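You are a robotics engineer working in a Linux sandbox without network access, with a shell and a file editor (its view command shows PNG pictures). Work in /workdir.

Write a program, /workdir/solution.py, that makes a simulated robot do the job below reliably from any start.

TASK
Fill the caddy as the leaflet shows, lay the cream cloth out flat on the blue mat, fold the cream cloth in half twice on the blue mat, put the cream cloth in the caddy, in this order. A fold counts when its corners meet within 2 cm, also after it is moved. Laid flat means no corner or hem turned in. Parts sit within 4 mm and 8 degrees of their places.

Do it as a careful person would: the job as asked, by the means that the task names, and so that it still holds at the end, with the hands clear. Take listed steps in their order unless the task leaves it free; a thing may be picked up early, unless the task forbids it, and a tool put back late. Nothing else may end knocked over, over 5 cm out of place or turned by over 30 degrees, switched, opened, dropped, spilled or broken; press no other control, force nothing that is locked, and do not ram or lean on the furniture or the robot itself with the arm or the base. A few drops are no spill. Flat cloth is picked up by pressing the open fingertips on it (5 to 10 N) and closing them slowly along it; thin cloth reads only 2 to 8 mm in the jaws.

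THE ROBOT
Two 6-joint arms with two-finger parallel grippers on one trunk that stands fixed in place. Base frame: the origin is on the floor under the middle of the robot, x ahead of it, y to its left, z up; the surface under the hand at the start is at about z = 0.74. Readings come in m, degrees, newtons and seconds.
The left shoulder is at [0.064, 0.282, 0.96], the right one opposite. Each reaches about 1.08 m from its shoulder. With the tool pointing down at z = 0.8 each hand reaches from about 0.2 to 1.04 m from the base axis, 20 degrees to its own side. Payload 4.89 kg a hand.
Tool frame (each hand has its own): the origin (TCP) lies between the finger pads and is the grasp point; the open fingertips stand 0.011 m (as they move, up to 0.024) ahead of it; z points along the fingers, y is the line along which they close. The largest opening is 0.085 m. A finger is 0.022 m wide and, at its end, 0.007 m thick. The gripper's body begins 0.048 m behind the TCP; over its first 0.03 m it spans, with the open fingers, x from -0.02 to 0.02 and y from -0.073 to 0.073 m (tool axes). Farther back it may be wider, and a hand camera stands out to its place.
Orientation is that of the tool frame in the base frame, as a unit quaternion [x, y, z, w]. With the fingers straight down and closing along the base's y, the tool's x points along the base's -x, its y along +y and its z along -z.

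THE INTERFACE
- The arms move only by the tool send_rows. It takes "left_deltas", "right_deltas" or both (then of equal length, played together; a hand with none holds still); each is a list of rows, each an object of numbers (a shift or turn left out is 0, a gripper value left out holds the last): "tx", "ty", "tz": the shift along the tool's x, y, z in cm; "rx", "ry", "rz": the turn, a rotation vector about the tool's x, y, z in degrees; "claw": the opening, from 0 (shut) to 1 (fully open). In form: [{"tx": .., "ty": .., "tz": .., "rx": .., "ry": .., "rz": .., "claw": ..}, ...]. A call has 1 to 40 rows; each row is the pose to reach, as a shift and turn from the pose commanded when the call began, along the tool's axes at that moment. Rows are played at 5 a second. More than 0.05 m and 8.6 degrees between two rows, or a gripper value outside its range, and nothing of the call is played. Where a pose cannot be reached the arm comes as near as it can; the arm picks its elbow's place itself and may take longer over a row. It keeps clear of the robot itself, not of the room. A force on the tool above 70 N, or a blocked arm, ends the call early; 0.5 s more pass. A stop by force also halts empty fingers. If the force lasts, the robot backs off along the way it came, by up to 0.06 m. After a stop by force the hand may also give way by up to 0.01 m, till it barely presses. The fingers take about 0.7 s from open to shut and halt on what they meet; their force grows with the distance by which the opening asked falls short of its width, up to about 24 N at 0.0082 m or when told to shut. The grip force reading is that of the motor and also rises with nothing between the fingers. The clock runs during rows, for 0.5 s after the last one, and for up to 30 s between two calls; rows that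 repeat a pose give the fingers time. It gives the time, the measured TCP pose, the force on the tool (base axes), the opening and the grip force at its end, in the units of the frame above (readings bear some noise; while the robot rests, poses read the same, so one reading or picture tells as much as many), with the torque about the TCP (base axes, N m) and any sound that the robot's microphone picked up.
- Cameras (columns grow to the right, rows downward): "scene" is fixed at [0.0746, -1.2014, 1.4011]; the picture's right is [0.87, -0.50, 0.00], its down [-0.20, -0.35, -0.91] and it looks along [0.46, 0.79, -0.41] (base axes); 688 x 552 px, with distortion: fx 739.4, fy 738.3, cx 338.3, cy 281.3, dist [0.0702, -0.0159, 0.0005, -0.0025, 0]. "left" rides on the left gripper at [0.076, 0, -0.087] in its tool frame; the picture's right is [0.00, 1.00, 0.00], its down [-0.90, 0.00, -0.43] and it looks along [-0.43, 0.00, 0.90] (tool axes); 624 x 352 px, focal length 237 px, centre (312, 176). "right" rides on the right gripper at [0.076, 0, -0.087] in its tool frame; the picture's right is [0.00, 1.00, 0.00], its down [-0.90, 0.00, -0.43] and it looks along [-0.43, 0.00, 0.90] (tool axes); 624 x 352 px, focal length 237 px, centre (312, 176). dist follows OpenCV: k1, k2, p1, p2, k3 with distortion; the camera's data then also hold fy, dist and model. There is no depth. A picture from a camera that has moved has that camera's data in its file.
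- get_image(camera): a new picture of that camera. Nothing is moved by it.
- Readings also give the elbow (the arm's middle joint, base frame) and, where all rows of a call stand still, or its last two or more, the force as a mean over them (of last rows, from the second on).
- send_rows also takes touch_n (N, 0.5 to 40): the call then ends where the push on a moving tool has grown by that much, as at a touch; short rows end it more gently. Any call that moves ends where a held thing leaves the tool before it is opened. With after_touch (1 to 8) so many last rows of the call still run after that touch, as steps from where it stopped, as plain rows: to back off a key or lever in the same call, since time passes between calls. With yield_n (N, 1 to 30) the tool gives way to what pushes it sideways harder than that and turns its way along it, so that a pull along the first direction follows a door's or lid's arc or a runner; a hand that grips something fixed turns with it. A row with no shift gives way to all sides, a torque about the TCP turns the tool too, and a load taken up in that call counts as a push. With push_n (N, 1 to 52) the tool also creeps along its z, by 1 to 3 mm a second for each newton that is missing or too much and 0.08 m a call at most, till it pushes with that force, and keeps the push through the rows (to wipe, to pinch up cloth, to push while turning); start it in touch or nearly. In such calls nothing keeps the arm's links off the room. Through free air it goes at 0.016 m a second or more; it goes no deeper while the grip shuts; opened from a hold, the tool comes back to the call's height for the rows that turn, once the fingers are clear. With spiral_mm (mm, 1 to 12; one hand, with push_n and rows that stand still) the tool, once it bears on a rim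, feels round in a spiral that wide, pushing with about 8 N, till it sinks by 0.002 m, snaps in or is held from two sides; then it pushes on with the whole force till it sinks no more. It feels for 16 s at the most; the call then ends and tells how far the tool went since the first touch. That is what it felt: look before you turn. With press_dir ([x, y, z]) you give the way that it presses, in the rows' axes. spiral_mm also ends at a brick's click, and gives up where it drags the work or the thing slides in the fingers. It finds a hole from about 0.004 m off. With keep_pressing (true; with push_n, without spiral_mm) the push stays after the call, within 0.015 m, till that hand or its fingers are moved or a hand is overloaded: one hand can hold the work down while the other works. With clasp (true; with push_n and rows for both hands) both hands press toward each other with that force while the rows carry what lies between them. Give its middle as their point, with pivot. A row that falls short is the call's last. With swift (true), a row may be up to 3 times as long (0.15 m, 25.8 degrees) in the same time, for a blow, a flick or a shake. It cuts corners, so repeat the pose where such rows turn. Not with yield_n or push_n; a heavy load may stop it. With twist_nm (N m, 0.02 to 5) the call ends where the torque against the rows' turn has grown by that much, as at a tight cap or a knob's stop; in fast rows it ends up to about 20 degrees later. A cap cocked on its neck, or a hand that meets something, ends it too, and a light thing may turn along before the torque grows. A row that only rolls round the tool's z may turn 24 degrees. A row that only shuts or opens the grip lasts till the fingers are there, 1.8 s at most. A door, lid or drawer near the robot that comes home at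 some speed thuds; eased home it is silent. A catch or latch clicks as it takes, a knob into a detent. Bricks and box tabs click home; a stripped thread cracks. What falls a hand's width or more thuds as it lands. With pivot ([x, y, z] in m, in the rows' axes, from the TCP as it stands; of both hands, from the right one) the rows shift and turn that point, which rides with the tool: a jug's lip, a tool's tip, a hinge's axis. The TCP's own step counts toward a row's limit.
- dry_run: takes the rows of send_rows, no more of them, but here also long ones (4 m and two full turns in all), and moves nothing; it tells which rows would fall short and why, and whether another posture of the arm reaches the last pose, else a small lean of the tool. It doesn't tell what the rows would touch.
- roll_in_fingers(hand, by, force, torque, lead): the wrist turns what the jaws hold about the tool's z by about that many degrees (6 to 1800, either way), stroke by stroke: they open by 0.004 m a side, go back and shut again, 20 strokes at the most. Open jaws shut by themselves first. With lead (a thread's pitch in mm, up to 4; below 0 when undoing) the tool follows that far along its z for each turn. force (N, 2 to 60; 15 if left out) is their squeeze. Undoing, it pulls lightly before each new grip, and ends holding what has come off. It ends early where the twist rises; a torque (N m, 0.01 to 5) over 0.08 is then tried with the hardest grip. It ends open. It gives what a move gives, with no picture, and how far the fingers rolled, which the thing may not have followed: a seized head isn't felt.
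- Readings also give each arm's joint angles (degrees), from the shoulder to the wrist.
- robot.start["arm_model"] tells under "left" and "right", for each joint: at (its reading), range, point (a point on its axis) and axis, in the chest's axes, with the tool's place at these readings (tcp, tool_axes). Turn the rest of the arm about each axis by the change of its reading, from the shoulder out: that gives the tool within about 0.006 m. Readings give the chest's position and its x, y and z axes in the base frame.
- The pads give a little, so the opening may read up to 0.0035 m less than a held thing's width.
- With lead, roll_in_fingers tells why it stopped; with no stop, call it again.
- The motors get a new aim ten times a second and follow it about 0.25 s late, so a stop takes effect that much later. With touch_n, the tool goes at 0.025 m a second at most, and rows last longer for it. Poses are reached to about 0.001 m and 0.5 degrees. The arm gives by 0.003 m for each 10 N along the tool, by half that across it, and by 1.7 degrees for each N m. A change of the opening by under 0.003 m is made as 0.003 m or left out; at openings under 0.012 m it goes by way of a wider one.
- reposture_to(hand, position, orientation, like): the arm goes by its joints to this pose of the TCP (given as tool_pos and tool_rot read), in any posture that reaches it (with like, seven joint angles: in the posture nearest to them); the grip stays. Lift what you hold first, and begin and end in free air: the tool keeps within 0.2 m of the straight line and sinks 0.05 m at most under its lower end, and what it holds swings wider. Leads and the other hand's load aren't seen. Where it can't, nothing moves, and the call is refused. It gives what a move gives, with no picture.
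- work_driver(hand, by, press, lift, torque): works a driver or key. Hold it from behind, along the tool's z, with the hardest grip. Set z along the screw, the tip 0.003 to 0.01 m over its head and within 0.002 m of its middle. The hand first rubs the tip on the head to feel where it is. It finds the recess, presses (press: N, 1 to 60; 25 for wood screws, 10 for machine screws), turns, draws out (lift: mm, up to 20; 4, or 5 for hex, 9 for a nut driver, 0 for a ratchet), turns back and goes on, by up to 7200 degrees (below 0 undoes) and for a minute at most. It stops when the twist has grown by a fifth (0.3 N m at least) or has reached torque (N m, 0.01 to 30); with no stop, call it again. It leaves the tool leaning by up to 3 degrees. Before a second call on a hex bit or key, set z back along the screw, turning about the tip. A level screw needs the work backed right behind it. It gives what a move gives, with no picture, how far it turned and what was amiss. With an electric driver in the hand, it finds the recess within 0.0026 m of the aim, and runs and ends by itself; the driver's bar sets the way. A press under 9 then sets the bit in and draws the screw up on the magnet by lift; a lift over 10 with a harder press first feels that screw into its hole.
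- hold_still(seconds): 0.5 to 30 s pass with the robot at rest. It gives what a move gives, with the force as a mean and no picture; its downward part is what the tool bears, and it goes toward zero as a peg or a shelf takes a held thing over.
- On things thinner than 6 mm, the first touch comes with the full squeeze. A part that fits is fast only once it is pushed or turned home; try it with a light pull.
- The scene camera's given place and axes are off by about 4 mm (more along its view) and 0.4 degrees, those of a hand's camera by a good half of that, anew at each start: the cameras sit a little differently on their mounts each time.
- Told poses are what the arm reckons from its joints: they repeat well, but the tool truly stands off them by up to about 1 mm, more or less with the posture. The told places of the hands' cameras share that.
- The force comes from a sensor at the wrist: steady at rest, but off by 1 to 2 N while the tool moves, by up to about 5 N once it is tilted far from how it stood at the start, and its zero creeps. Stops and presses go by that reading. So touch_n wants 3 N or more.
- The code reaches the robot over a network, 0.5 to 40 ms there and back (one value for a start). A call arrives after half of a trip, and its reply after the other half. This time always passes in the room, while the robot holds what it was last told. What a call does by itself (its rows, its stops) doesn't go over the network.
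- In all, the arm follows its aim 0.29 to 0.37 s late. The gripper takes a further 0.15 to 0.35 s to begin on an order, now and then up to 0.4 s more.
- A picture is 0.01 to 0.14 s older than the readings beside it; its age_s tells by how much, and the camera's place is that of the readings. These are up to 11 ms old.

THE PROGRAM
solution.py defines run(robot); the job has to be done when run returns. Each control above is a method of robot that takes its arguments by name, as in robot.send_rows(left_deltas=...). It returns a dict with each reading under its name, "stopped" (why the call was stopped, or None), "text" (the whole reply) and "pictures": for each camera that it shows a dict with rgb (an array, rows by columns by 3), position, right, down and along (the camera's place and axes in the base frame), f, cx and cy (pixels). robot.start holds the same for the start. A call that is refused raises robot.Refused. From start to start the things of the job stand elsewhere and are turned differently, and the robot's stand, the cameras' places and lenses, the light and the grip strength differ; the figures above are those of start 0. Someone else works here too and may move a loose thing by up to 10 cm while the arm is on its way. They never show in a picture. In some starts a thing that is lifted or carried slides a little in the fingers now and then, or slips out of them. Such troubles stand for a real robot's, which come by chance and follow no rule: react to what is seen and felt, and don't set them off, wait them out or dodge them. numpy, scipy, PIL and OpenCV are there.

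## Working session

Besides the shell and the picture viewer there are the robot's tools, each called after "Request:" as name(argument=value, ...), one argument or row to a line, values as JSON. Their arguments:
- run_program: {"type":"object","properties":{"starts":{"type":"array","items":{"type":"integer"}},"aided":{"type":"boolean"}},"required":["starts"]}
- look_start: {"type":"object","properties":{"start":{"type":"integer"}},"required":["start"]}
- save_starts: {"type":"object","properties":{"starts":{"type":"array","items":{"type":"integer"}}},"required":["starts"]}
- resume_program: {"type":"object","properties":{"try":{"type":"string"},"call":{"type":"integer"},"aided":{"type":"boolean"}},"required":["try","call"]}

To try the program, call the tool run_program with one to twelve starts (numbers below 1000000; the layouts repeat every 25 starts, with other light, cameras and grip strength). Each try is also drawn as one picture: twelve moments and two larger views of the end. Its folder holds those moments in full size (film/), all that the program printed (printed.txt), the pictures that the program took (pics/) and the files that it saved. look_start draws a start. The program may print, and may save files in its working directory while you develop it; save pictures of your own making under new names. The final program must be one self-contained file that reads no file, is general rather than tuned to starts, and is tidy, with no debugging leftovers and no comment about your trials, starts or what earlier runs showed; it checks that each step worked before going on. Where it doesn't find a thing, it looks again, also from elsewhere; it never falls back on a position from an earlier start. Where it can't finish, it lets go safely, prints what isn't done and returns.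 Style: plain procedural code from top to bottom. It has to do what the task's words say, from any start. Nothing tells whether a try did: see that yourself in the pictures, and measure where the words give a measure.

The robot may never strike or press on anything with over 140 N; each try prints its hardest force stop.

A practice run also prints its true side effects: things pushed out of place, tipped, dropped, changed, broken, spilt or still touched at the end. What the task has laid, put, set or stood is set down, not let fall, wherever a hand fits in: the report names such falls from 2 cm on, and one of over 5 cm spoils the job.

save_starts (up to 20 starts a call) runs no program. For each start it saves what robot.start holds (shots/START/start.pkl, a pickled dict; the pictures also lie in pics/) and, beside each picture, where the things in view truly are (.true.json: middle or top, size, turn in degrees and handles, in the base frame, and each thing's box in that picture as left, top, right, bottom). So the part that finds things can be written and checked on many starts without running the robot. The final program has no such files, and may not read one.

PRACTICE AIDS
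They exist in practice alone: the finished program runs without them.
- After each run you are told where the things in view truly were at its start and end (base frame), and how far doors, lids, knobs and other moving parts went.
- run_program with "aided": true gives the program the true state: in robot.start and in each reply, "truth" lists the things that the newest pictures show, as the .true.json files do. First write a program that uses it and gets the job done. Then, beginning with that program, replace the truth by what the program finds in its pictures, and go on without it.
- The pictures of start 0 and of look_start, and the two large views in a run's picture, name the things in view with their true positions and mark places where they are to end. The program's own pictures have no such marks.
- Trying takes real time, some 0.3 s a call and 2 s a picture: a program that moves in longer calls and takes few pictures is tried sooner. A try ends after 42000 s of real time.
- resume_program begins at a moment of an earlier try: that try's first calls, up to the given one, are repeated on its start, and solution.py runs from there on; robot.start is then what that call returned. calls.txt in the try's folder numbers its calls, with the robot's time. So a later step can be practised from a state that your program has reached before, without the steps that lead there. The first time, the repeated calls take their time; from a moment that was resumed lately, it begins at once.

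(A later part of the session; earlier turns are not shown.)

```bash
cd /workdir && cat src/50_parts.py
```

```text
# ---------------------------------------------------------------- the survey

def first_found(what, find, hand, views):
    """Looks from one view after the other till find sees the thing."""
    for place, rot in views:
        found = find(look_from(hand, np.array(place), rot))
        if found is not None:
            return found
    raise Trouble(f'the {what} was not found')


def locate_caddy():
    x, y = S['mat'][:2] + (0, -0.35)
    S['caddy'] = first_found('caddy', lambda pic: find_caddy(pic, (x, y), 0.17, np.arange(-30, 31, 3)), 'right',
                             [((x + 0.04, y + dy, 1.04), down(0, lean)) for dy, lean in ((0, -20), (0.1, -20), (-0.05, -5))])


def calibrate(hand, outline, place, rot, slack, views):
    """Finds how a camera sits on its mount from views of a known thing. Gives that thing's pose, or None."""
    views = [(within_reach(hand, place + rot.apply(shift), axes), axes, FULL_OPEN) for shift, axes in views]
    send(hand, *views[0])
    pics = []
    for view in views:
        move({hand: [view] * 2})
        pics.append(look(hand))
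    place, rot, mount, share = fit_edges(pics, outline, place, rot, slack, mount_slack=(0.003, 0.3), reach=9)
    log('calibrated', hand, mount[:3] * 1000, np.degrees(mount[3:]), share, place)
    if share > 0.6:
        S['mount'][hand] = mount
        return place, rot


def locate_mat():
    S['mat'] = first_found('mat', find_mat, 'right', [((x, y, 1.06), down(0, -20))
                                                      for x, y in ((0.72, -0.15), (0.65, -0.25), (0.78, -0.05))])


def locate_cloth():
    x, y = S['mat'][:2]
    S['cloth'] = first_found('cloth', cloth_outline, 'left',
                             [((x + dx, y + dy, 1.02), down(0, -20)) for dx, dy in ((-0.02, 0.33), (0, 0.1), (0.1, 0.4))])


def note_parts(pic, parts, fallen=False):
    for part in parts:
        found = find_part(pic, part, fallen=fallen) if part.name not in S['parts'] else None
        if found is not None:
            S['parts'][part.name] = found
            log('  saw', part.name, found[0], found[1].apply(UP))


def table_views():
    """Views that between them show the whole table from several sides."""
    views = [('left', 0.06, 0.36, 0, 0), ('left', 0.10, 0.27, 0, 15), ('left', 0.08, 0.44, -20, 15),
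             ('left', 0.02, 0.42, 0, -20), ('right', 0.04, 0, 0, -10), ('right', 0.04, -0.35, 0, -10),
             ('left', 0.12, 0.25, 45, 10), ('left', 0.12, 0.48, -45, 10), ('right', 0.06, -0.5, 0, 15),
             ('right', 0.06, 0, 0, 20)]
    return [(hand, at(S['mat'][:2] + (x, y), 1.04), down(yaw, lean)) for hand, x, y, yaw, lean in views]


def survey():
    """Finds the mat, the caddy, the leaflet and the parts."""
    move({hand: [(at(pose(hand)[0], 1.06), None, FULL_OPEN), (np.array([0.65, 0.27 * side, 1.06]), down(), FULL_OPEN)]
          for hand, side in HANDS.items()})
    locate_mat()
    for _ in range(3):
        locate_caddy()
        caddy = calibrate('right', caddy_outline, *S['caddy'], (0.005, 0.005, 0, 0, 0, 2),
                          [((0.06, 0, 0.22), down(0, -15)), ((0.11, -0.02, 0.15), down(-60)), ((0.13, 0, 0.14), down()),
                           ((0.11, 0.03, 0.15), down(90)), ((0.11, 0.02, 0.15), down(135))])
        if caddy:
            S['caddy'] = caddy
            break
    else:
        raise Trouble('the camera could not be set true on the caddy')
    locate_mat()
    x, y = S['mat'][:2]
    S['leaflet'] = first_found('leaflet', find_leaflet, 'right',
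                               [((x + 0.03, y + dy, 1.02), down(0, 15)) for dy in (-0.05, 0.08, -0.15)])
    log('mat', S['mat'], 'leaflet', S['leaflet'][0], heading(S['leaflet'][1].apply((1, 0, 0))))
    calibrate('left', mat_outline, S['mat'], Rot.identity(), (0.0007, 0.0007, 0, 0, 0, 0),
              [((0, 0.05, 0.24), down(0, -20)), ((0, 0.02, 0.19), down(-90, -10)), ((0, 0.02, 0.19), down(-45, 5))])
    locate_cloth()
    for hand, place, rot in table_views()[:4]:
        if len(S['parts']) < len(PARTS):
            note_parts(look_from(hand, place, rot), PARTS)


# ---------------------------------------------------------------- filling the caddy

def search(part):
    """Looks for a part from view after view, whether it stands or lies."""
    views = table_views()
    views.sort(key=lambda view: np.linalg.norm(view[1][:2] - S['lost_at'][:2]) if 'lost_at' in S else 0)
    for hand, place, rot in views:
        note_parts(look_from(hand, place, rot), [part], fallen=True)
        if part.name in S['parts']:
            return True
    return False


def gap_for(part):
    return 2 * part.radius + 0.024


def plan_grip(part, place, rot):
    """The hand and the pose with which to take a part: within reach, clear of the rest, as upright as can be."""
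    axis = rot.apply(UP)
    points = hand_points(gap_for(part))
    if axis[2] > 0.7:
        grips = [(place + axis * part.grip, down(yaw, lean), abs(lean) * 2e-4 + abs(yaw - 45) * 1e-5)
                 for yaw in range(-120, 121, 15) for lean in (0, 15, 30, 40, -15, -30)]
    else:
        raise Trouble(f'the {part.name} does not stand')
    plans = []
    for hand in HANDS:
        for tcp, axes, cost in grips:
            reach = min(reach_left(hand, tcp + UP * rise, axes) for rise in (0, 0.145))
            room = clearance(tcp + axes.apply(points) + UP * np.array([0, 0.05, 0.1])[:, None, None], part)
            direct = hand == 'right' and axes.apply(UP)[2] < -0.999 and tcp[1] < S['mat'][1] + MAT_HALF[1]
            if reach > 0 and (direct or hand == 'left' or tcp[1] < S['mat'][1]):
                plans.append((2 * min(reach, 0.015) + min(room, 0.02) - cost + 0.01 * direct, room, hand, tcp, axes, direct))
    if not plans:
        raise Trouble(f'the {part.name} is out of reach')
    best = max(plans, key=lambda plan: plan[0])
    log('  grip', best[2], best[3], 'z', best[4].apply(UP), 'yaw', heading(-best[4].apply((1, 0, 0))), 'room', best[1])
    return best[2:]


def pick_up(part):
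    """Takes hold of a part after a close look at it. Gives the hand, and whether it can go straight to the caddy."""
    for _ in range(5):
        place, rot = S['parts'].pop(part.name)
        S['lost_at'] = place
        hand, tcp, axes, direct = plan_grip(part, place, rot)
        top = max(p[2] for p in (place, place + rot.apply(UP * part.height))) + 0.05
        send(hand, at(tcp, max(top, tcp[2] + 0.06)), axes, gap_for(part))
        found = find_part(look(hand), part, near=place, fallen=True)
        if found is None:
            raise Trouble(f'the {part.name} is no longer there')
        shift = middle_of(part, *found) - middle_of(part, place, rot)
        log('  close', found[0], 'shift', shift, 'axis', found[1].apply(UP), truth_of(part, *found))
        if np.linalg.norm(shift) < 0.012 and found[1].apply(UP) @ rot.apply(UP) > 0.98:
            break
        S['parts'][part.name] = found
    else:
        raise Trouble(f'the {part.name} is seen at a new place each time')
    tcp = tcp + shift
    move({hand: [(at(tcp, pose(hand)[0][2] - 0.02), axes, None)]})
    if move({hand: [(tcp, axes, None)]}, step=0.02, touch_n=8):
        raise Trouble(f'the fingers met something on the way to the {part.name}')
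    play({hand: stay(hand, ROLL_GRIP * (part is ROLL), 4)})
    log('  width', width(hand), reading(hand, 'finger_force'))
    if not holds_part(hand) or width(hand) > 2 * part.radius + 0.004:
        raise Trouble(f'the {part.name} is not in the fingers')
    place, rot = found
    place = place - axes.apply((0, 1, 0)) * axes.inv().apply(middle_of(part, place, rot) - pose(hand)[0])[1]
    hold(hand, part, place, rot)
    return hand, direct


def holds_part(hand):
    return width(hand) > 0.012 and reading(hand, 'finger_force') > 1.5


def hold(hand, part, place, rot):
    """Notes how the part sits in the hand."""
    tcp, axes = pose(hand)
    S['held'] = hand, part, axes.inv().apply(place - tcp), axes.inv() * rot


def held_pose():
    hand, _, place, rot = S['held']
    tcp, axes = pose(hand)
    return tcp + axes.apply(place), axes * rot


def look_at_held():
    """Corrects how the part sits in the hand from a new picture; gives that picture with the part blanked."""
    hand, part = S['held'][:2]
    pic = look(hand)
    found = find_held(pic, part, pose(hand), *held_pose())
    if not holds_part(hand):
        raise Trouble(f'the {part.name} is no longer in the fingers')
    if found is None: log('  NOT SEEN in hand')  # DEV
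    found = found or held_pose()
    log('  held', (found[0] - held_pose()[0]) * 1000, found[1].apply(UP), truth_of(part, *found))
    hold(hand, part, *found)
    return without(pic, part, *found)


def upright_at(foot, yaw=None):
    """The waypoint at which the held part stands upright with its foot at a place."""
    hand, _, place, rot = S['held']
    axes = Rot.align_vectors([UP], [held_pose()[1].apply(UP)])[0] * pose(hand)[1]
    if yaw is not None:
        axes = turn('z', yaw + 90 - heading(axes.apply((0, 1, 0)))) * axes
    return foot - axes.apply(place), axes, None


def carry(foot, yaw):
    """Carries the held part, upright, to just over a place; it goes only as high as it has to."""
    hand, part = S['held'][:2]
    start, front = held_pose()[0], S['mat'][0] + 0.16
    for rise in np.arange(0.02, 0.15, 0.025):
        z = max(start[2] + rise, foot[2])
        feet = [at(start, z), at((min(start[0], front), start[1]), z), at(foot, z)]
        way = [upright_at(feet[0]), upright_at(feet[1]), upright_at(feet[2], yaw), upright_at(foot, yaw)]
        points = [np.linspace(a + circle((0, 0, 0), part.radius, 8), b + circle((0, 0, 0), part.radius, 8), 30)
                  for a, b in zip(feet, feet[1:])]
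        points += [np.linspace(*[tcp + axes.apply(hand_points(2 * part.radius)) for tcp, axes, _ in leg], 30)
                   for leg in zip(way, way[1:3])]
        if min(clearance(p[2:], part) for p in points) > 0.012:
            break
    log('  carry', rise)
    move({hand: way}, step=0.03)


def let_go(rise=0.0):
    hand, part = S['held'][:2]
    S['parts'][part.name] = held_pose()
    del S['held']
    tcp, axes = pose(hand)
    move({hand: stay(hand, gap_for(part)) + [(at(tcp, max(tcp[2] + 0.06, 0.9)), axes, None)]}, step=0.025)


def stand_on_mat():
    """Stands the held part on the middle of the mat, where both hands reach it."""
    hand, part = S['held'][:2]
    foot = S['mat'] + (0, 0.02, 0)
    now = heading(pose(hand)[1].apply((0, 1, 0))) - 90
    yaws = sorted(range(-120, 121, 15), key=lambda yaw: abs((yaw - now + 180) % 360 - 180))
    yaw = max(yaws, key=lambda yaw: min(reach_left(hand, *upright_at(foot + UP * 0.1, yaw)[:2]), 0.01))
    other = 'left' if hand == 'right' else 'right'
    move({other: way_to(other, at((0.6, foot[1] + 0.38 * HANDS[other]), 0.98), down(), FULL_OPEN)})
    carry(foot + UP * 0.02, yaw)
    look_at_held()
    move({hand: [upright_at(foot + UP * 0.008)]})
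    if not move({hand: [upright_at(foot - UP * 0.015)]}, step=0.003, touch_n=3):
        raise Trouble(f'the {part.name} did not meet the mat')
    log('  set', held_pose()[0] - foot)
    let_go()
    S['parts'][part.name] = at(S['parts'][part.name][0], MAT_Z), Rot.identity()


def aim_at_seat(part):
    """Looks at the held part and at its seat; gives the place of the seat, or None if the caddy has been moved."""
    pic = look_at_held()
    for seated in PARTS[:min(S['filled'], 3)]:
        pic = without(pic, seated, seat_of(seated), Rot.identity())
    place, rot, _, share = fit_edges([pic], caddy_outline, *S['caddy'], (0.002, 0.002, 0, 0, 0, 0.5), reach=7)
    log('  caddy', (place - S['caddy'][0]) * 1000, share, truth_of(None, place, rot))
    if share < 0.55:
        return None
    S['caddy'] = place, rot
    if part is STOPPER:
        place, rot, _, share = fit_edges([pic], part_outline(ROLL), seat_of(ROLL), Rot.identity(),
                                         (0.003, 0.003, 0, 0, 0, 0), reach=9)
        log('  roll', (place - seat_of(ROLL)) * 1000, share, truth_of(ROLL, place, rot))
        return at(place, seat_of(part)[2]) if share > 0.4 else None
    return seat_of(part)


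def push_home(seat):
    """Pushes on the held part, giving way sideways, for as long as it sinks toward its seat."""
    for _ in range(8):
        before = pose('right')[0][2]
        play({'right': stay('right', None, 6)}, push_n=10, yield_n=1.5)
        log('  push', held_pose()[0] - seat, reading('right', 'contact_force'), reading('right', 'torque'))
        if before - pose('right')[0][2] < 0.001 or held_pose()[0][2] < seat[2]:
            break
    move({'right': [(pose('right')[0] + UP * 0.0003 * reading('right', 'contact_force')[2], None, None)]})


def insert():
    """Puts the part in the right hand into its seat, aiming from over the caddy's plain floor."""
    part = S['held'][1]
    mouth = TABLE_Z + part.mouth
    beside = S['caddy'][1].apply((-0.075, -0.2 * part.seat[1], 0))
    carry(at(seat_of(part) + beside, mouth + 0.015), 90)
    for miss in [np.zeros(3)] * 2 + list(circle((0, 0, 0), 0.001, 4)[:4]):
        move({'right': [upright_at(at(seat_of(part) + beside, mouth + 0.015))]}, step=0.02)
        seat = aim_at_seat(part)
        if seat is None:
            stand_on_mat()
            locate_caddy()
            raise Trouble('the caddy has been moved')
        move({'right': [upright_at(at(seat + miss, mouth + rise)) for rise in (0.015, 0.008)]}, step=0.02)
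        touched = move({'right': [upright_at(seat + miss - UP * 0.012)]}, step=0.004, touch_n=6)
        above = held_pose()[0][2] - seat[2]
        log('  down', touched, above, reading('right', 'contact_force'), reading('right', 'torque'))
        if touched and above > 0.003:
            push_home(seat)
        if touched and held_pose()[0][2] - seat[2] < 0.003:
            let_go()
            return
        move({'right': [(pose('right')[0] + UP * (mouth + 0.012 - held_pose()[0][2]), None, None)]}, step=0.01)
    stand_on_mat()
    raise Trouble(f'the {part.name} does not go in')


def free_hands():
    """Sets down what is held where it is, opens the hands and lifts them."""
    for hand in HANDS:
        tcp, axes = pose(hand)
        if S.get('held', [None])[0] == hand:
            S['lost_at'] = tcp
            if holds_part(hand):
                move({hand: [(at(tcp, TABLE_Z + 0.02), axes, None)]}, step=0.004, touch_n=4)
            del S['held']
        if tcp[2] < 0.92:
            opening = min(width(hand) + 0.024, FULL_OPEN)
            move({hand: stay(hand, opening) + [(at(tcp, 0.93), axes, opening)]}, step=0.025)


def put_in_caddy(part):
    for _ in range(12):
        try:
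            if part.name not in S['parts'] and not search(part):
                raise Trouble(f'the {part.name} was not found')
            hand, direct = pick_up(part)
            if not direct:
                stand_on_mat()
                continue
            insert()
            move({'right': [(pose('right')[0] + (0, -0.02, 0.02), None, FULL_OPEN)]})
            if is_seated(look('right'), part):
                S['parts'][part.name] = seat_of(part), Rot.identity()
                log('  in', truth_of(part, seat_of(part), Rot.identity()))
                return
            del S['parts'][part.name]
        except Trouble as trouble:
            log('TROUBLE', trouble, [pose(h)[0] for h in HANDS])
            free_hands()
            S['robot'].get_image(camera='scene')  # DEV
            if any(t in str(trouble) for t in ('not found', 'not stand', 'not go in', 'caddy has')): raise  # DEV
    raise Trouble(f'the {part.name} could not be put in')


def fill_caddy():
    for part in PARTS:
        log('PART', part.name)
        put_in_caddy(part)
        S['filled'] += 1
```

```bash
cd /workdir && cat src/30_findparts.py dev/devlog.py dev/build.py dev/lib.py dev/r1.py dev/t15.py
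```

```text
# ---------------------------------------------------------------- finding the parts

RINGS = {part.name: [np.vstack([circle((0, 0, z / 1000), r / 1000) for z, r in piece]) for piece in part.pieces]
         for part in PARTS}


def floor_at(xy):
    """The height of whatever a thing at this place would rest on."""
    place, rot = S['caddy']
    if (np.abs(rot.inv().apply(at(xy, place[2]) - place)[:2]) < CADDY_HALF).all():
        return place[2] + FLOOR_Z
    return MAT_Z if (np.abs(xy[:2] - S['mat'][:2]) < MAT_HALF).all() else TABLE_Z


def part_hulls(pic, part, place, rot):
    """The outline of each piece: its points on the part and their pixel places."""
    hulls = []
    for ring in RINGS[part.name]:
        uv = project(pic, place + rot.apply(ring)).astype(np.float32)
        order = cv2.convexHull(uv, returnPoints=False)[:, 0]
        hulls.append((ring[order], uv[order]))
    return hulls


def part_outline(part):
    def outline(pic, place, rot):
        hulls = part_hulls(pic, part, place, rot)
        from_above = rot.inv().apply(pic['position'] - place)[2] > part.height
        segments = []
        for points, uv in hulls:
            others = [] if from_above and uv is hulls[-1][1] else [other for _, other in hulls if other is not uv]
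            for k in range(len(uv)):
                count = int(min(np.linalg.norm(uv[k] - uv[k - 1]) / 3, 60)) + 1
                run, pixels = (np.linspace(line[k - 1], line[k], count + 1) for line in (points, uv))
                segments += [segment for segment, (u, v) in zip(segments_of(run), segments_of(pixels).mean(1))
                             if all(cv2.pointPolygonTest(other, (float(u), float(v)), True) < -0.5 for other in others)]
        return np.array(segments)
    return outline


def part_evidence(pic, part):
    """Above 0 where a pixel has the part's colours, below 0 where it shows the table, mat or cloth."""
    maps = dict(pic['maps'])
    rows, columns = pic['clear'].shape
    floor = back_project(pic, grid(np.arange(rows), np.arange(columns))[..., ::-1], MAT_Z)
    beside_mat = (np.abs(floor[..., :2] - S['mat'][:2]) > MAT_HALF + 0.005).any(-1)
    maps['blue'], maps['mat'] = maps['blue'] + maps['mat'] * beside_mat, maps['mat'] * ~beside_mat
    place, rot = S['caddy']
    maps['white'] = maps['white'] * (np.abs((floor - place) @ rot.as_matrix())[..., :2] > CADDY_HALF + 0.02).any(-1)
    weights = dict(table=-1, mat=-1, cloth=-0.6, white=-0.5)
    weights.update(zip(part.colours, (1, 0.8)))
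    return np.pad(sum(weight * maps[name] for name, weight in weights.items()) * pic['clear'], 200)


def best_shift(pic, part, evidence, place, rot, reach):
    """The shift in pixels at which the part's shape covers the most evidence, that amount, and the shape's area."""
    hulls = [uv for _, uv in part_hulls(pic, part, place, rot)]
    low, high = np.floor(np.vstack(hulls).min(0)).astype(int), np.ceil(np.vstack(hulls).max(0)).astype(int) + 1
    if (low - reach < -200).any() or (high + reach + 200 > evidence.shape[::-1]).any():
        return np.zeros(2), 0.0, 1.0
    shape = np.zeros((high - low)[::-1], np.float32)
    for uv in hulls:
        cv2.fillConvexPoly(shape, np.int32((uv - low) * 16), 1, shift=4)
    (left, top), (right, bottom) = low + 200 - reach, high + 200 + reach
    _, score, _, spot = cv2.minMaxLoc(cv2.matchTemplate(evidence[top:bottom, left:right], shape, cv2.TM_CCORR))
    return np.array(spot) - reach, score, shape.sum()


def resting(part, middle, rot):
    """The place of the part's foot when it rests, turned by rot, with its middle over a point."""
    lowest = min(rot.apply(ring)[:, 2].min() for ring in RINGS[part.name])
    return at(middle[:2] - rot.apply(UP * part.height / 2)[:2], floor_at(middle) - lowest)


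def middle_of(part, place, rot):
    return place + rot.apply(UP * part.height / 2)


def find_part(pic, part, near=None, span=0.15, fallen=False):
    """The place of the part's foot and its rotation, or None. With fallen, it may also lie or stand on its head."""
    evidence = part_evidence(pic, part)
    own = cv2.morphologyEx(np.uint8(pic['maps'][part.colours[0]] * pic['clear'] > 0.5), cv2.MORPH_OPEN, np.ones((3, 3)))
    _, _, stats, centres = cv2.connectedComponentsWithStats(own)
    spots = [back_project(pic, centres[k], TABLE_Z + part.height / 3)
             for k in 1 + np.argsort(-stats[1:, 4]) if stats[k, 4] > 20]
    spots = [p for p in spots if (np.linalg.norm((p - near)[:2]) < span if near is not None else on_table(p))]
    rots = [Rot.identity()]
    if fallen:
        rots += [turn('x', 180)] + [turn('z', yaw) * turn('y', 90) for yaw in range(0, 360, 15)]
    best = None
    for spot in spots[:3]:
        for rot in rots:
            middle = spot
            for reach in (30, 8, 3):
                place = resting(part, middle, rot)
                shift, score, area = best_shift(pic, part, evidence, place, rot, reach)
                middle = middle_of(part, place, rot)
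                middle = back_project(pic, project(pic, middle) + shift, middle[2])
            score *= 1.0 if rot is rots[0] else 0.93
            if score / area > 0.3 and from_leaflet(middle[None]) > 0 and (best is None or score > best[0]):
                best = score, resting(part, middle, rot), rot
    if best is None:
        return None
    _, place, rot = best
    place, rot, _, share = fit_edges([pic], part_outline(part), place, rot, (0.003, 0.003, 0.0003, 0.3, 0.3, 8),
                                     pivot=middle_of(part, place, rot), reach=3)
    log('   fit', part.name, best[0], share, rot.apply(UP))  # DEV
    return (place, rot) if share > 0.3 else None


def on_table(p):
    return -0.24 < p[0] - S['mat'][0] < 0.47 and -0.8 < p[1] - S['mat'][1] < 0.72


def find_held(pic, part, tool, place, rot):
    """Where a held part really is, given the tool's pose and where the part should be; None if it isn't seen.

    Between the pads it can have slid along the tool's x and z, and tipped about its y."""
    tcp, axes = tool
    pic = dict(pic, clear=np.ones_like(pic['clear']))
    in_shade = project(pic, tcp + axes.apply((-0.5 * part.radius, 0, -0.028)))[1]
    pic['clear'][int(in_shade if part.height - part.grip > 0.028 else -28):] = 0
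    outline = part_outline(part)
    kept = fit_edges([pic], outline, place, rot, (0.0005, 0.0005, 0.0002, 0.3, 0.2, 0), pivot=tcp, frame=axes, reach=2)
    segments = outline(pic, *kept[:2])
    foot = kept[0] + segments[segments[..., 2].max(1) < 0.004] @ kept[1].as_matrix().T
    log('   foot', edge_scores(pic, foot, np.zeros((1, 3)))[0] if len(foot) else 0, kept[3])
    if kept[3] > 0.2 and (len(foot) < 5 or edge_scores(pic, foot, np.zeros((1, 3)))[0] > 0.3):
        return kept[:2]
    segments = place + outline(pic, place, rot) @ rot.as_matrix().T
    shifts = grid(np.arange(-0.008, 0.0081, 0.001), [0], np.arange(-0.006, 0.03, 0.001)).reshape(-1, 3)
    best = (-np.inf,)
    for tip in np.arange(-24, 25, 1.5):
        twist = Rot.from_rotvec(axes.apply((0, tip, 0)), degrees=True)
        scores = edge_scores(pic, tcp + (segments - tcp) @ twist.as_matrix().T, axes.apply(shifts))
        scores -= 0.06 * np.tanh(np.abs(shifts) @ (200, 0, 60) + abs(tip) / 10)
        k = np.argmax(scores)
        if scores[k] > best[0]:
            best = scores[k], tcp + twist.apply(place - tcp) + axes.apply(shifts[k]), twist * rot
    place, rot, _, share = fit_edges([pic], outline, *best[1:], (0.001, 0.0005, 0.001, 0.7, 1, 0),
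                                     pivot=tcp, frame=axes, reach=3)
    log('   SLID in hand', best[0], share)
    return (place, rot) if share > 0.3 else None


def without(pic, part, place, rot):
    """The picture with a part's shape counted as hidden."""
    clear = pic['clear'].copy()
    for _, uv in part_hulls(pic, part, place, rot):
        cv2.fillConvexPoly(clear, np.int32(uv), 0)
        cv2.polylines(clear, [np.int32(uv)], True, 0, 7)
    return dict(pic, clear=clear)


def seat_of(part):
    place, rot = S['caddy']
    return place + rot.apply(part.seat)


def is_seated(pic, part):
    shift, score, area = best_shift(pic, part, part_evidence(pic, part), seat_of(part), Rot.identity(), 0)
    log('seated?', part.name, score / area)
    return score / area > 0.15


import os, time
np.set_printoptions(precision=4, suppress=True, linewidth=200)
_NAMES = {'starch bottle': 'blue starch bottle', 'stain stick': 'yellow stain stick', 'clothes brush': 'round clothes brush', 'lint roll': 'green lint roll', 'stopper': 'orange stopper'}
def log(*a):
    t = S['now']['time'] if 'now' in S else 0
    line = f'{t:6.1f} ' + ' '.join(f'{x:.4g}' if isinstance(x, float) else str(x) for x in a)
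    if 'robot' in S:
        with open('log.txt', 'a') as f: f.write(line + '\n')
    elif S.get('verbose'): print(line)
def truth_of(part, place, rot):
    name = _NAMES[part.name] if part else 'caddy'
    T = [t for t in S.get('truth') or [] if t['name'] == name and 'centre' in t]
    if not T: return ''
    c = middle_of(part, place, rot) if part else place + UP * 0.032
    return f"| err {np.round((c - T[0]['centre']) * 1000, 1)} tilt {T[0]['tilt']}"
def true_cloth():
    T = [t for t in S.get('truth') or S['now'].get('truth') or [] if t['name'] == 'cream cloth']
    return T[0] if T else None
def variant():
    return int(os.getcwd().split('start')[-1]) // 25
def dump(hand, reply):
    import pickle, inspect
    S['truth'] = reply.get('truth')
    S['n'] = S.get('n', 0) + 1
    d = {k: v for k, v in S.items() if k not in ('robot', 'now', 'held')}
    d['now'] = {k: v for k, v in S['now'].items() if k not in ('pictures', 'arm_model')}
    if 'held' in S: d['held'] = (S['held'][0], S['held'][1].name, *S['held'][2:])
    who = [f.function for f in inspect.stack()[2:5] if f.function != 'look_from'][0]
    pickle.dump((hand, dict(reply['pictures'][hand]), d), open(f"d{S['n']:03d}_{who}.pkl", 'wb'))
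def restore(robot, f):
    import pickle, glob
    d = pickle.load(open(sorted(glob.glob('/workdir/runs/' + f))[-1], 'rb'))[2]
    S.clear(); S.update(d); S.update(robot=robot, now=robot.start)
    if 'held' in S: S['held'] = (S['held'][0], {p.name: p for p in PARTS}[S['held'][1]], *S['held'][2:])
def cloth_truth():
    T = [t for t in (S['now'].get('truth') or []) if t['name'] == 'cream cloth']
    T = T or [t for t in (S.get('truth') or []) if t['name'] == 'cream cloth']
    return T[0] if T else None
def cloth_report(seen=None):
    t = cloth_truth()
    if t is None: return ''
    C = np.array(t['own_corners'])[[1, 2, 3, 0]]
    s = f"true {np.round((C - S['mat']) * 1000).astype(int).tolist()} open {t['lies_open']} top {t['top_z']}"
    D = np.linalg.norm(C[:, None] - C[None], axis=-1) * 1000
    if D.max() < 250: s += f" SPREAD {D.max():.0f}"
    elif D[0, 1] < 150: s += f" PAIRS {np.round((C[0] - C[1])[:2] * 1000)} {np.round((C[3] - C[2])[:2] * 1000)}"
    else: s += f" sides {D[0,1]:.0f} {D[1,2]:.0f} {D[2,3]:.0f} {D[3,0]:.0f}"
    if seen is not None: s += f" seen-true {np.round((seen - C[:, :2]) * 1000).astype(int).tolist()}"
    return s
def quick_start(robot):
    """skips the parts: mat, caddy from the truth, cameras calibrated on the mat"""
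    S.clear()
    S.update(robot=robot, now=robot.start, mount={hand: np.zeros(6) for hand in HANDS}, parts={}, filled=0)
    S['mat'] = np.array([t for t in robot.start['truth'] if t['name'] == 'blue mat'][0]['top'])
    S['caddy'] = at(S['mat'][:2] + (-0.015, -0.37), TABLE_Z), Rot.identity()
    for hand, side in HANDS.items():
        calibrate(hand, mat_outline, S['mat'], Rot.identity(), (0.0003, 0.0003, 0, 0, 0, 0),
              [((0, 0.05 * side, 0.24), down(0, -20)), ((0, 0.02 * side, 0.19), down(-90 * side, -10)), ((0, 0.02 * side, 0.19), down(-45 * side, 5))])
"""build.py dev [extra files replacing 90_run] | build.py final"""
import glob, sys, re, ast
files = sorted(glob.glob('/workdir/src/*.py'))
if sys.argv[1] == 'dev':
    s = ''.join(open(f).read() for f in files + ['/workdir/dev/devlog.py'] + sys.argv[2:])
else:
    s = ''.join(open(f).read() for f in files)
    drop = set()
    for n in ast.walk(ast.parse(s)):
        if isinstance(n, ast.Expr) and isinstance(n.value, ast.Call) and getattr(n.value.func, 'id', '') == 'log':
            drop |= set(range(n.lineno, n.end_lineno + 1))
    s = ''.join(l for k, l in enumerate(s.splitlines(True), 1) if k not in drop and '# DEV' not in l)
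compile(s, 'solution.py', 'exec')
open('/workdir/solution.py', 'w').write(s)
print(len(s.splitlines()), 'lines')
import glob, json, sys, re, os
for _f in sorted(glob.glob('/workdir/src/[0-8]*.py')) + ['/workdir/dev/devlog.py']:
    exec(compile(open(_f).read(), _f, 'exec'))
np.set_printoptions(precision=4, suppress=True, linewidth=170)
def load(f, w=0.085, mount=np.zeros(6)):
    j = json.load(open(f.replace('.png', '.json')))
    j['rgb'] = cv2.imread(f)[..., ::-1].copy()
    p = prepared(j, w, mount); p['file'] = f
    return p
def draw(p, outline, place, rot, im=None, k=2, col=(0, 255, 0)):
    if im is None:
        im = cv2.resize((p['rgb'][..., ::-1] * (0.6 + 0.4 * p['clear'][..., None])).astype(np.uint8), None, fx=k, fy=k, interpolation=cv2.INTER_CUBIC)
    if outline is not None:
        for u in project(p, place + outline(p, place, rot).mean(1) @ rot.as_matrix().T):
            u = np.round((u + 0.5) * k - 0.5).astype(int)
            if 0 <= u[0] < im.shape[1] and 0 <= u[1] < im.shape[0]: im[u[1], u[0]] = col
    return im
def tile(ims, cols, out='/workdir/view/a.png'):
    h = max(i.shape[0] for i in ims); w = max(i.shape[1] for i in ims)
    T = np.zeros(((len(ims) + cols - 1) // cols * h, cols * w, 3), np.uint8)
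    for k, i in enumerate(ims): T[k // cols * h:k // cols * h + i.shape[0], k % cols * w:k % cols * w + i.shape[1]] = i
    cv2.imwrite(out, T)
import pickle
PN = {p.name: p for p in PARTS}
def undump(f):
    hand, raw, d = pickle.load(open(f, 'rb'))
    S.clear(); S.update(d); S['verbose'] = VERBOSE[0]
    if 'held' in S: S['held'] = (S['held'][0], PN[S['held'][1]], *S['held'][2:])
    return hand, prepared(raw, width(hand), S['mount'][hand])
VERBOSE = [False]

def run(robot):
    restore(robot, '031_start2/d032*')
    part = ROLL
    for opening in (0.036, 0.038, 0.039, 0.040, 0.041, 0.042):
        try:
            play({'right': stay('right', opening, 6)})
            log('  open', opening, width('right'), reading('right', 'finger_force'))
            play({'right': stay('right', None, 6)})
            log('      ', opening, width('right'), reading('right', 'finger_force'))
            play({'right': stay('right', 0.06, 6)})
        except Trouble as t:
            log('T', t)
    play({'right': stay('right', 0.041, 6)})
    place, rot = np.array([0.7255, -0.035, 0.744]), Rot.identity()
    hold('right', part, place, rot)
    mouth = TABLE_Z + part.mouth
    beside = S['caddy'][1].apply((-0.075, -0.2 * part.seat[1], 0))
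    carry(at(seat_of(part) + beside, mouth + 0.015), 90)
    seat = aim_at_seat(part)
    log('  grip', width('right'), reading('right', 'finger_force'))
    for miss in [(0, 0), (1, 0), (-1, 0), (0, 1), (0, -1), (2, 0), (-2, 0), (0, 2), (0, -2), (3, 0), (0, 3), (0, -3)]:
        m = at(miss, 0) / 1000
        try:
            move({'right': [upright_at(at(seat + m, mouth + rise)) for rise in (0.015, 0.005)]}, step=0.02)
            touched = move({'right': [upright_at(at(seat + m, mouth - 0.02))]}, step=0.003, touch_n=5)
            T = [t for t in robot.get_image(camera='right')['truth'] if 'roll' in t['name']][0]
            log('  down', miss, touched, held_pose()[0] - seat, reading('right', 'contact_force'), reading('right', 'torque'), T['centre'], T['tilt'], width('right'), reading('right', 'finger_force'))
            move({'right': [(pose('right')[0] + UP * (mouth + 0.012 - held_pose()[0][2]), None, None)]}, step=0.01)
            look_at_held()
        except Trouble as t:
            log('T', t); break
exec(open('/workdir/dev/lib.py').read())
def ortho(pic, c, half, z, res):
    P = grid(c[0] + np.arange(-half[0], half[0], res), c[1] + np.arange(-half[1], half[1], res), [z])[:, :, 0]
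    return sample(pic['rgb'], project(pic, P))[..., ::-1].clip(0, 255).astype(np.uint8)
if __name__ == '__main__':
    ims = []
    for f in ['runs/021_start10/pics/025_left.png', 'runs/021_start110/pics/023_left.png', 'runs/021_start35/pics/023_left.png']:
        if not os.path.exists(f): print(os.listdir(os.path.dirname(f))); continue
        p = load(f)
        im = ortho(p, (0.54, -0.105), (0.025, 0.19), 0.7455, 0.0002)
        ims.append(cv2.resize(im, None, fx=1, fy=2))
    tile(ims, 1)
```

```bash
cd /workdir && sed -n 150,352p dev/base.py && cat dev/e18.py dev/e19.py
```

```text
    play(P, push_n=push)
    say('dragged')
    go(**{h: (pose(h)[0] + [0, 0, lift], None) for h in spots})

def unit(v):
    v = np.array(v, float)
    return v / np.linalg.norm(v)

def rot2(a):
    a = np.radians(a)
    return np.array([[np.cos(a), -np.sin(a)], [np.sin(a), np.cos(a)]])

def slide(hand, p, yaw, q, yaw2, floor=0.745, push=6, step=0.012, w=0.07):
    go(**{hand: [tip([*p[:2], floor + 0.05], down(yaw), w), tip([*p[:2], floor + 0.008], down(yaw), w)]})
    z = pose(hand)[0][2]
    n = int(np.ceil(np.linalg.norm(np.subtract(q[:2], p[:2])) / step))
    P = [(*pose(hand), w)] * 4 + [(np.array([*(np.array(p[:2]) + np.subtract(q[:2], p[:2]) * (i + 1) / n), z]), down(yaw + (yaw2 - yaw) * (i + 1) / n), w) for i in range(n)]
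    play({hand: P}, push_n=push)
    say('slid')
    go(**{hand: (pose(hand)[0] + [0, 0, 0.04], None)})

def cpose(C):
    c = C[:, :2].mean(0)
    e = unit(C[3][:2] - C[2][:2])
    return e, np.array([e[1], -e[0]]), np.degrees(np.arctan2(-e[0], e[1]))

def ahead(w):
    return 0.024 - 0.013 * (w / 0.085) ** 2.6

def tipw(p, R, w):
    return (np.array(p, float) - R.apply([0, 0, ahead(w)]), R, w)

def press(spots, floor, push):
    """spots: hand -> (xy, R, w)"""
    go(**{h: [tipw([*p[:2], floor + 0.04], R, w), tipw([*p[:2], floor + 0.003], R, w)] for h, (p, R, w) in spots.items()})
    for _ in range(4):
        play({h: [(*pose(h), w)] * 3 for h, (p, R, w) in spots.items()}, push_n=push, **pdir(spots))
        if all(S['now'][h + '_contact_force'][2] > push * 0.5 for h in spots):
            break

def pdir(spots):
    h = list(spots)[0]
    if abs(spots[h][1].apply([0, 0, 1])[2]) > 0.999:
        return {}
    return dict(press_dir=[float(x) for x in spots[h][1].inv().apply([0, 0, -1])])

def slide(hand, p, yaw, q, yaw2, floor=0.745, push=6, step=0.012, w=0.07):
    press({hand: (p, down(yaw), w)}, floor, push)
    z = pose(hand)[0][2]
    n = int(np.ceil(np.linalg.norm(np.subtract(q[:2], p[:2])) / step))
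    P = [(np.array([*(np.array(p[:2]) + np.subtract(q[:2], p[:2]) * (i + 1) / n), z]), down(yaw + (yaw2 - yaw) * (i + 1) / n), w) for i in range(n)]
    play({hand: P}, push_n=push)
    say('slid')
    go(**{hand: (pose(hand)[0] + [0, 0, 0.04], None)})

def wg(tag):
    r = S['now']
    print('   ', tag, r['time'], *[f"{h[0]}: w{r[h + '_gripper_width']} g{r[h + '_finger_force']} z{r[h + '_tool_pos'][2]} Fz{r[h + '_contact_force'][2]}" for h in ('left', 'right')], r['stopped'] or '')

def pinch5(spots, floor, push=7, rows=1, again=True):
    press(spots, floor, push)
    P = {}
    for h, (p, R, w) in spots.items():
        q, R = pose(h)
        P[h] = [(q + R.apply([0.0004 * (i % 2 == 0), 0, 0]), R, w * (1 - (i + 1) / rows)) for i in range(rows)] + [(q, R, 0)] * 3
    play(P, push_n=push, **pdir(spots))
    wg('closed')
    if again and min(S['now'][h + '_finger_force'] for h in spots) < 20:
        play({h: [(*pose(h), 0.013 if S['now'][h + '_finger_force'] < 20 else 0)] + [(*pose(h), 0)] * 3 for h in spots})
        wg('again')

def floor_xy(pic, uv, z):
    uv = np.atleast_2d(uv).astype(float)
    d = np.array(pic['along']) + np.outer((uv[:, 0] - pic['cx']) / pic['f'], pic['right']) + np.outer((uv[:, 1] - pic['cy']) / pic['f'], pic['down'])
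    o = np.array(pic['position'])
    return (o + d * ((z - o[2]) / d[:, 2])[:, None])[:, :2]

def ortho(pic, c, half, z, res=0.001):
    """rows = +x, cols = +y"""
    xs = c[0] + np.arange(-half[0], half[0], res); ys = c[1] + np.arange(-half[1], half[1], res)
    X, Y = np.meshgrid(xs, ys, indexing='ij')
    d = np.stack([X, Y, np.full_like(X, z)], -1) - pic['position']
    k = pic['f'] / np.maximum(d @ pic['along'], 1e-3)
    return cv2.remap(pic['rgb'], (pic['cx'] + k * (d @ pic['right'])).astype(np.float32), (pic['cy'] + k * (d @ pic['down'])).astype(np.float32), cv2.INTER_LINEAR), xs, ys

def corners():
    return np.array(truth('cream cloth')[0]['own_corners'])

def near_edge(pic, c):
    im, xs, ys = ortho(pic, c, (0.04, 0.01), 0.745)
    v = im.astype(float).mean(1); v = v[:, 0] - v[:, 2]
    return xs[np.argmax(v > (v[0] + v[-1]) / 2)]

def tilt(lean, roll=0, yaw=0):
    return Rot.from_euler('x', roll, degrees=True) * Rot.from_euler('y', -lean, degrees=True) * down(yaw)

def corner_tip(p, R, w):
    """p: where the lowest corner of the fingertip is to be"""
    x = R.apply([0.011, 0, 0])
    x = x * (-1 if x[2] > 0 else 1) * min(1, abs(x[2]) / 0.001)
    return tipw(np.array(p) - x, R, w)

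def edge_push(hand, x, d, R, w=0.04, floor=0.746, push=8, gap=0.006, n=5):
    """x: point on the edge, d: inward direction"""
    p = np.array(x[:2]) + np.array(d) * (w / 2 - gap)
    go(**{hand: ([*p, 0.83], R, w)})
    press({hand: (p, R, w)}, floor, push)
    q = pose(hand)[0]; s = np.array([*d, 0]) * w / 2
    play({hand: [(q + s * (i + 1) / n, R, w * (1 - (i + 1) / n)) for i in range(n)] + [(q + s, R, 0)] * 4}, push_n=push)
    wg('edge pushed')
    if S['now'][hand + '_finger_force'] < 20:
        play({hand: [(*pose(hand), 0.013)] + [(*pose(hand), 0)] * 3})
        wg('again')

def outline(pic, c, half=(0.2, 0.24)):
    im, xs, ys = ortho(pic, c, half, 0.746)
    v = im.astype(int)
    mask = ((v[..., 0] - v[..., 2] > 0) & (v[..., 0] > 90)).astype(np.uint8)
    return mask, xs, ys

def spread(C):
    return int(1000 * max(np.linalg.norm(a - b) for a in C for b in C))

def report(tag):
    t = truth('cream cloth', S['now']) or truth('cream cloth')
    C = np.array(t[0]['own_corners'])
    print('  ', tag, np.round(C.mean(0), 3), np.round((C - C.mean(0)) * 1000).astype(int).tolist(), 'spread', spread(C), 'open', t[0]['lies_open'], 'top', t[0]['top_z'])
    return C

def text():
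    print([l for l in S['now']['text'].split('\n') if not l.startswith(('left_', 'right_', 'chest', 'left j', 'right j', 'time'))])

def edge_push2(spots, w=0.036, floor=0.745, push=8, gap=0.006, n=5):
    """spots: hand -> (point on the edge, inward direction, R)"""
    P0 = {h: np.array([*(np.array(x[:2]) + np.array(d) * (w / 2 - gap)), floor]) for h, (x, d, R) in spots.items()}
    go(**{h: [corner_tip(P0[h] + [0, 0, 0.04], R, w), corner_tip(P0[h] + [0, 0, 0.003], R, w)] for h, (x, d, R) in spots.items()})
    for _ in range(5):
        play({h: [(*pose(h), w)] * 3 for h in spots}, push_n=push)
        if all(S['now'][h + '_contact_force'][2] > push * 0.5 for h in spots):
            break
    P = {}
    for h, (x, d, R) in spots.items():
        q = pose(h)[0]; s = np.array([*d, 0]) * w / 2
        P[h] = [(q + s * (i + 1) / n, R, w * (1 - (i + 1) / n)) for i in range(n)] + [(q + s, R, 0)] * 4
    play(P, push_n=push)
    wg('edge pushed')
    if min(S['now'][h + '_finger_force'] for h in spots) < 20:
        play({h: [(*pose(h), 0.013 if S['now'][h + '_finger_force'] < 20 else 0)] + [(*pose(h), 0)] * 3 for h in spots})
        wg('again')

H = (('right', -1), ('left', 1))

def mat_mask(pic, m, z=0.746):
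    im, xs, ys = ortho(pic, m, (0.175, 0.205), z)
    v = cv2.GaussianBlur(im.astype(np.float32), (0, 0), 0.7)
    d = (v[..., 0] - v[..., 2]) / (v[..., 0] + v[..., 2] + 1)
    mask = ((d > -0.04) & (v.max(-1) > 70)).astype(np.uint8)
    n, lab, st, _ = cv2.connectedComponentsWithStats(mask)
    k = 1 + np.argmax(st[1:, 4])
    i, j = np.nonzero(lab == k)
    return xs[i], ys[j]

def squeeze(hands):
    for _ in range(2):
        if min(S['now'][h + '_finger_force'] for h in hands) < 20:
            play({h: [(*pose(h), 0.013 if S['now'][h + '_finger_force'] < 20 else 0)] + [(*pose(h), 0)] * 3 for h in hands})
            wg('again')

def bear(hands, w, push):
    for _ in range(5):
        play({h: [(*pose(h), w)] * 3 for h in hands}, push_n=push)
        if all(S['now'][h + '_contact_force'][2] > push * 0.6 for h in hands):
            break

def to_strip(robot, xs=-0.07):
    C = cloth()
    m = np.array(truth('blue mat', robot.start)[0]['top'])
    e, n, yaw = cpose(C)
    p = (C[2][:2] + C[3][:2]) / 2 - 0.025 * n
    go(left=([*p, 0.92], down(yaw)), right=([0.5, m[1] - 0.15, 0.98], down(0)))
    slide('left', p, yaw, [m[0] + 0.08, p[1] + 0.035], 0, floor=0.741)
    C = cloth()
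    a, b = (C[1][:2] + C[2][:2]) / 2, (C[0][:2] + C[3][:2]) / 2
    e = unit(b - a); yaw = np.degrees(np.arctan2(-e[0], e[1]))
    ib, w = 0.018, 0.034
    a, b = a + ib * e, b - ib * e
    Ra, Rb = down(yaw + 90), down(yaw - 90)
    go(right=([*a, 0.86], Ra), left=([*b, 0.86], Rb))
    pinch5(dict(right=(a, Ra, w), left=(b, Rb, w)), 0.741, 7, 1)
    d = np.linalg.norm(a - b) / 2
    def both(x, z, c=0, y=m[1], lean=0): return {h: tip([x, y + s * d, z], lean_x(h, lean), c) for h, s in H}
    L = 0.141 - w / 2
    x0 = m[0] + xs - 0.02
    go(**seq(dict(right=tip([*a, 0.76 + L], Ra, 0), left=tip([*b, 0.76 + L], Rb, 0)), both(x0 - 0.03, 0.76 + L)), step=0.03)
    x = x0 + L + 0.02
    go(**seq(both(x0 - 0.01, 0.745 + L), both(x0 + L - 0.03, 0.79, lean=-15), both(x, 0.756, lean=-30)), step=0.015)
    go(**seq(*[both(x, 0.756, 0.015, lean=-30)] * 2, both(x + 0.03, 0.78, 0.015, lean=-30), both(x + 0.03, 0.82, 0.015, lean=-20)), step=0.015)
    C = overview(m, 'fold1')
    return m, C

def runno():
    import os
    return int(os.path.basename(os.getcwd()).split('_')[0])

def run(robot):
    begin(robot)
    v = variant()
    m, C = to_strip(robot, -0.14)
    X, Y = mat_mask(S['img']['pictures']['right'], m)
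    yc = C[:, 1].mean()
    k = np.abs(Y - yc) < 0.02
    xn, xf = np.percentile(X[k], 0.5), np.percentile(X[k], 99.5)
    print('edges', xn, xf, yc, (np.percentile(Y, 0.3) + np.percentile(Y, 99.7)) / 2)
    A, B, c0, push, second, gx = [(0, -22, -0.007, 7, 0, 0.03), (6, -16, 0.003, 7, 0, 0.05), (0, -22, 0.003, 7, 0, 0.07), (6, -16, 0.003, 7, 0.015, 0.04), (3, -19, 0.002, 10, 0, 0.02), (0, -22, -0.007, 7, 0.02, 0.04)][v]
    w = 0.034
    sp = dict(left=tilt(A), right=tilt(B))
    P = dict(left=np.array([xn + c0 + (0.011 if A == 0 else 0), yc, 0.745]), right=np.array([xf - 0.008, yc, 0.746]))
    go(right=corner_tip(P['right'] + [0.03, 0, 0.08], sp['right'], w), left=corner_tip(P['left'] + [-0.03, 0.15, 0.1], sp['left'], w))
    go(**{h: [corner_tip(P[h] + [0, 0, 0.04], sp[h], w), corner_tip(P[h] + [0, 0, 0.003], sp[h], w)] for h in sp})
    bear(sp, w, push); snap('left')
    play({h: [(*pose(h), 0)] * 5 for h in sp}, push_n=push)
    wg('closed'); squeeze(sp)
    if second:
        q, R = pose('left')
        go(left=[(q + [0, 0, 0.004], R, 0.016)] * 2 + [(q + [second, 0, 0.004], R, 0.016), (q + [second, 0, 0.002], R, 0.016)] + [(q + [second, 0, 0.002], R, 0)] * 3, step=0.007)
        wg('second'); text(); squeeze(sp)
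    snap('left')
    print(np.round((corners() - C)[:, :2] * 1000).tolist())
    L = 0.17 - w / 2
    T = {h: pose(h)[0] + pose(h)[1].apply([0, 0, 0.024]) for h in sp}
    def both(y, z, c=0, roll=0): return {h: tip([T[h][0], y, z], Rot.from_euler('x', roll, degrees=True) * sp[h], c) for h in sp}
    y0 = m[1] - 0.17
    go(**seq(both(yc, 0.765 + L), both(y0 - 0.02, 0.765 + L)), step=0.02)
    report('hang'); text()
    y = y0 + L + 0.04
    go(**seq(both(y0, 0.745 + L), both(y0 + L - 0.03, 0.79, 0, -10), both(y, 0.756, 0, -20)), step=0.012)
    report('laid'); text()
    go(**seq(*[both(y, 0.756, 0.02, -20)] * 2, both(y + 0.02, 0.785, 0.02, -20), both(y + 0.02, 0.84, 0.02, -10)), step=0.015)
    go(left=([0.45, 0.2, 0.95], down(0)))
    overview(m, 'fold2'); report('fold2')
    X, Y = mat_mask(S['img']['pictures']['right'], m)
    x = np.percentile(X[Y < Y.min() + 0.04], 2) + gx
    ye = np.percentile(Y[np.abs(X - x) < 0.012], 0.3)
    R = tilt(0, -5)
    w = 0.05
    p = np.array([x, ye + w / 2 - 0.006, 0.7465])
    go(right=[tipw(p + [0, 0, 0.05], R, w), tipw(p + [0, 0, 0.004], R, w)])
    bear(['right'], w, 8)
    q = pose('right')[0]; s = np.array([0, w / 2, 0]); n = 6
    play(dict(right=[(q + s * (i + 1) / n, R, w * (1 - (i + 1) / n)) for i in range(n)] + [(q + s, R, 0)] * 4), push_n=8)
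    wg('edge'); squeeze(['right']); report('edge'); snap('right')
    T = pose('right')[0] - [0, 0, 0.024]
    b = m[:2] + [-0.052, -0.37]
    def one(y, z, c=0, roll=0, x=b[0] - 0.07 + gx): return tip([x, y, z], tilt(0, roll), c)
    go(right=[one(T[1] - 0.01, 0.77, x=T[0]), one(b[1] + 0.17, 0.81, 0, 10), one(b[1] + 0.10, 0.81, 0, 10), one(b[1] + 0.03, 0.79, 0, 10), one(b[1] - 0.02, 0.775, 0, 20), one(b[1] - 0.075, 0.758, 0, 25)], step=0.015)
    report('laid'); text()
    y = b[1] - 0.075
    go(right=[one(y, 0.758, 0.025, 25)] * 2 + [one(y - 0.015, 0.79, 0.025, 25), one(y - 0.015, 0.85, 0.025, 15)], step=0.015)
    go(right=([b[0] + 0.06, b[1], 0.96], down(0, -20), 0.085))
    report('end'); snap('right')

def run(robot):
    begin(robot)
    roll, gx, w, mode = [(2.5, 0.045, 0.055, 'hang'), (2, 0.06, 0.06, 'low'), (2, 0.03, 0.06, 'hang')][(runno() - 25) % 3]
    m = np.array([0.675, -0.105])
    S['now'] = robot.hold_still(seconds=0.5)
    X, Y = mat_mask(snap('right'), m)
    report('start')
    x = np.percentile(X[Y < Y.min() + 0.04], 2) + gx
    ye = np.percentile(Y[np.abs(X - x) < 0.012], 0.3)
    R = tilt(0, roll)
    p = np.array([x, ye + w / 2 - 0.006, 0.7465])
    go(right=[tipw(p + [0, 0, 0.05], R, w), tipw(p + [0, 0, 0.004], R, w)])
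    bear(['right'], w, 8)
    for _ in range(4):
        F, Q = S['now']['right_contact_force'], S['now']['right_torque']
        arm = (Q[0] - 0.02 * F[1]) / F[2] / (w / 2 + 0.003)
        print('bear', roll, F, Q, round(arm, 2), pose('right')[0])
        if abs(arm) < 0.5:
            break
        roll += 1.0 * np.sign(arm)
        R = tilt(0, roll)
        play(dict(right=[(pose('right')[0], R, w)] * 4), push_n=8)
    q = pose('right')[0]; s = np.array([0, 0.5, 0]); n = 5
    ws = np.linspace(w, 0.016, n + 1)[1:]
    play(dict(right=[(q + s * (w - c), R, c) for c in ws] + [(q + s * (w - 0.016), R, 0.016)] * 2), push_n=8)
    wg('part'); print(S['now']['right_torque']); report('part'); snap('right')
    q = pose('right')[0]
    if runno() == 25:
        play(dict(right=[(q + [0, 0, 0.0007], R, None)] * 2)); wg('unloaded')
        play(dict(right=[(q + [0, 0, 0.0007], R, 0)] * 5))
    else:
        play(dict(right=[(q + [0, 0.002, 0], R, 0.002)] * 5), push_n=3); wg('2mm')
        play(dict(right=[(*pose('right'), 0)] * 4))
    wg('edge'); report('edge'); snap('right')
    T = pose('right')[0] - [0, 0, 0.024]
    b = m[:2] + [-0.052, -0.37]
    def one(y, z, c=0, roll=0, x=b[0] - 0.07 + gx): return tip([x, y, z], tilt(0, roll), c)
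    if mode == 'low':
        go(right=[one(T[1] - 0.01, 0.77, x=T[0]), one(b[1] + 0.17, 0.81, 0, 10), one(b[1] + 0.10, 0.81, 0, 10), one(b[1] + 0.03, 0.79, 0, 10)], step=0.015)
        report('over'); wg('over'); snap('scene')
        if spread(corners()) > 100: return
        go(right=[one(b[1] - 0.02, 0.775, 0, 10), one(b[1] - 0.06, 0.752, 0, 0)], step=0.015)
    else:
        go(right=[one(T[1] + 0.01, 0.80, x=T[0]), one(T[1] + 0.06, 0.88, x=T[0]), one(T[1] + 0.08, 0.94, x=T[0]), one(b[1] + 0.09, 0.94)], step=0.02)
        report('hang'); wg('hang'); snap('scene')
        if spread(corners()) > 100: return
        go(right=[one(b[1] + 0.09, 0.885), one(b[1] - 0.02, 0.79, 0, 10), one(b[1] - 0.06, 0.752, 0, 0)], step=0.015)
    report('laid'); text(); snap('right')
    y = b[1] - 0.06
    go(right=[one(y, 0.751, 0.016)] * 2 + [tipw([b[0] - 0.07 + gx, y - (c - 0.016) / 2, 0.751], down(), c) for c in (0.026, 0.036, 0.046, 0.056, 0.056)] + [one(y - 0.02, 0.79, 0.056), one(y - 0.02, 0.85, 0.056)], step=0.015)
    go(right=([b[0] + 0.02, b[1], 0.90], down(0, -20), 0.085))
    report('end'); snap('right')
```

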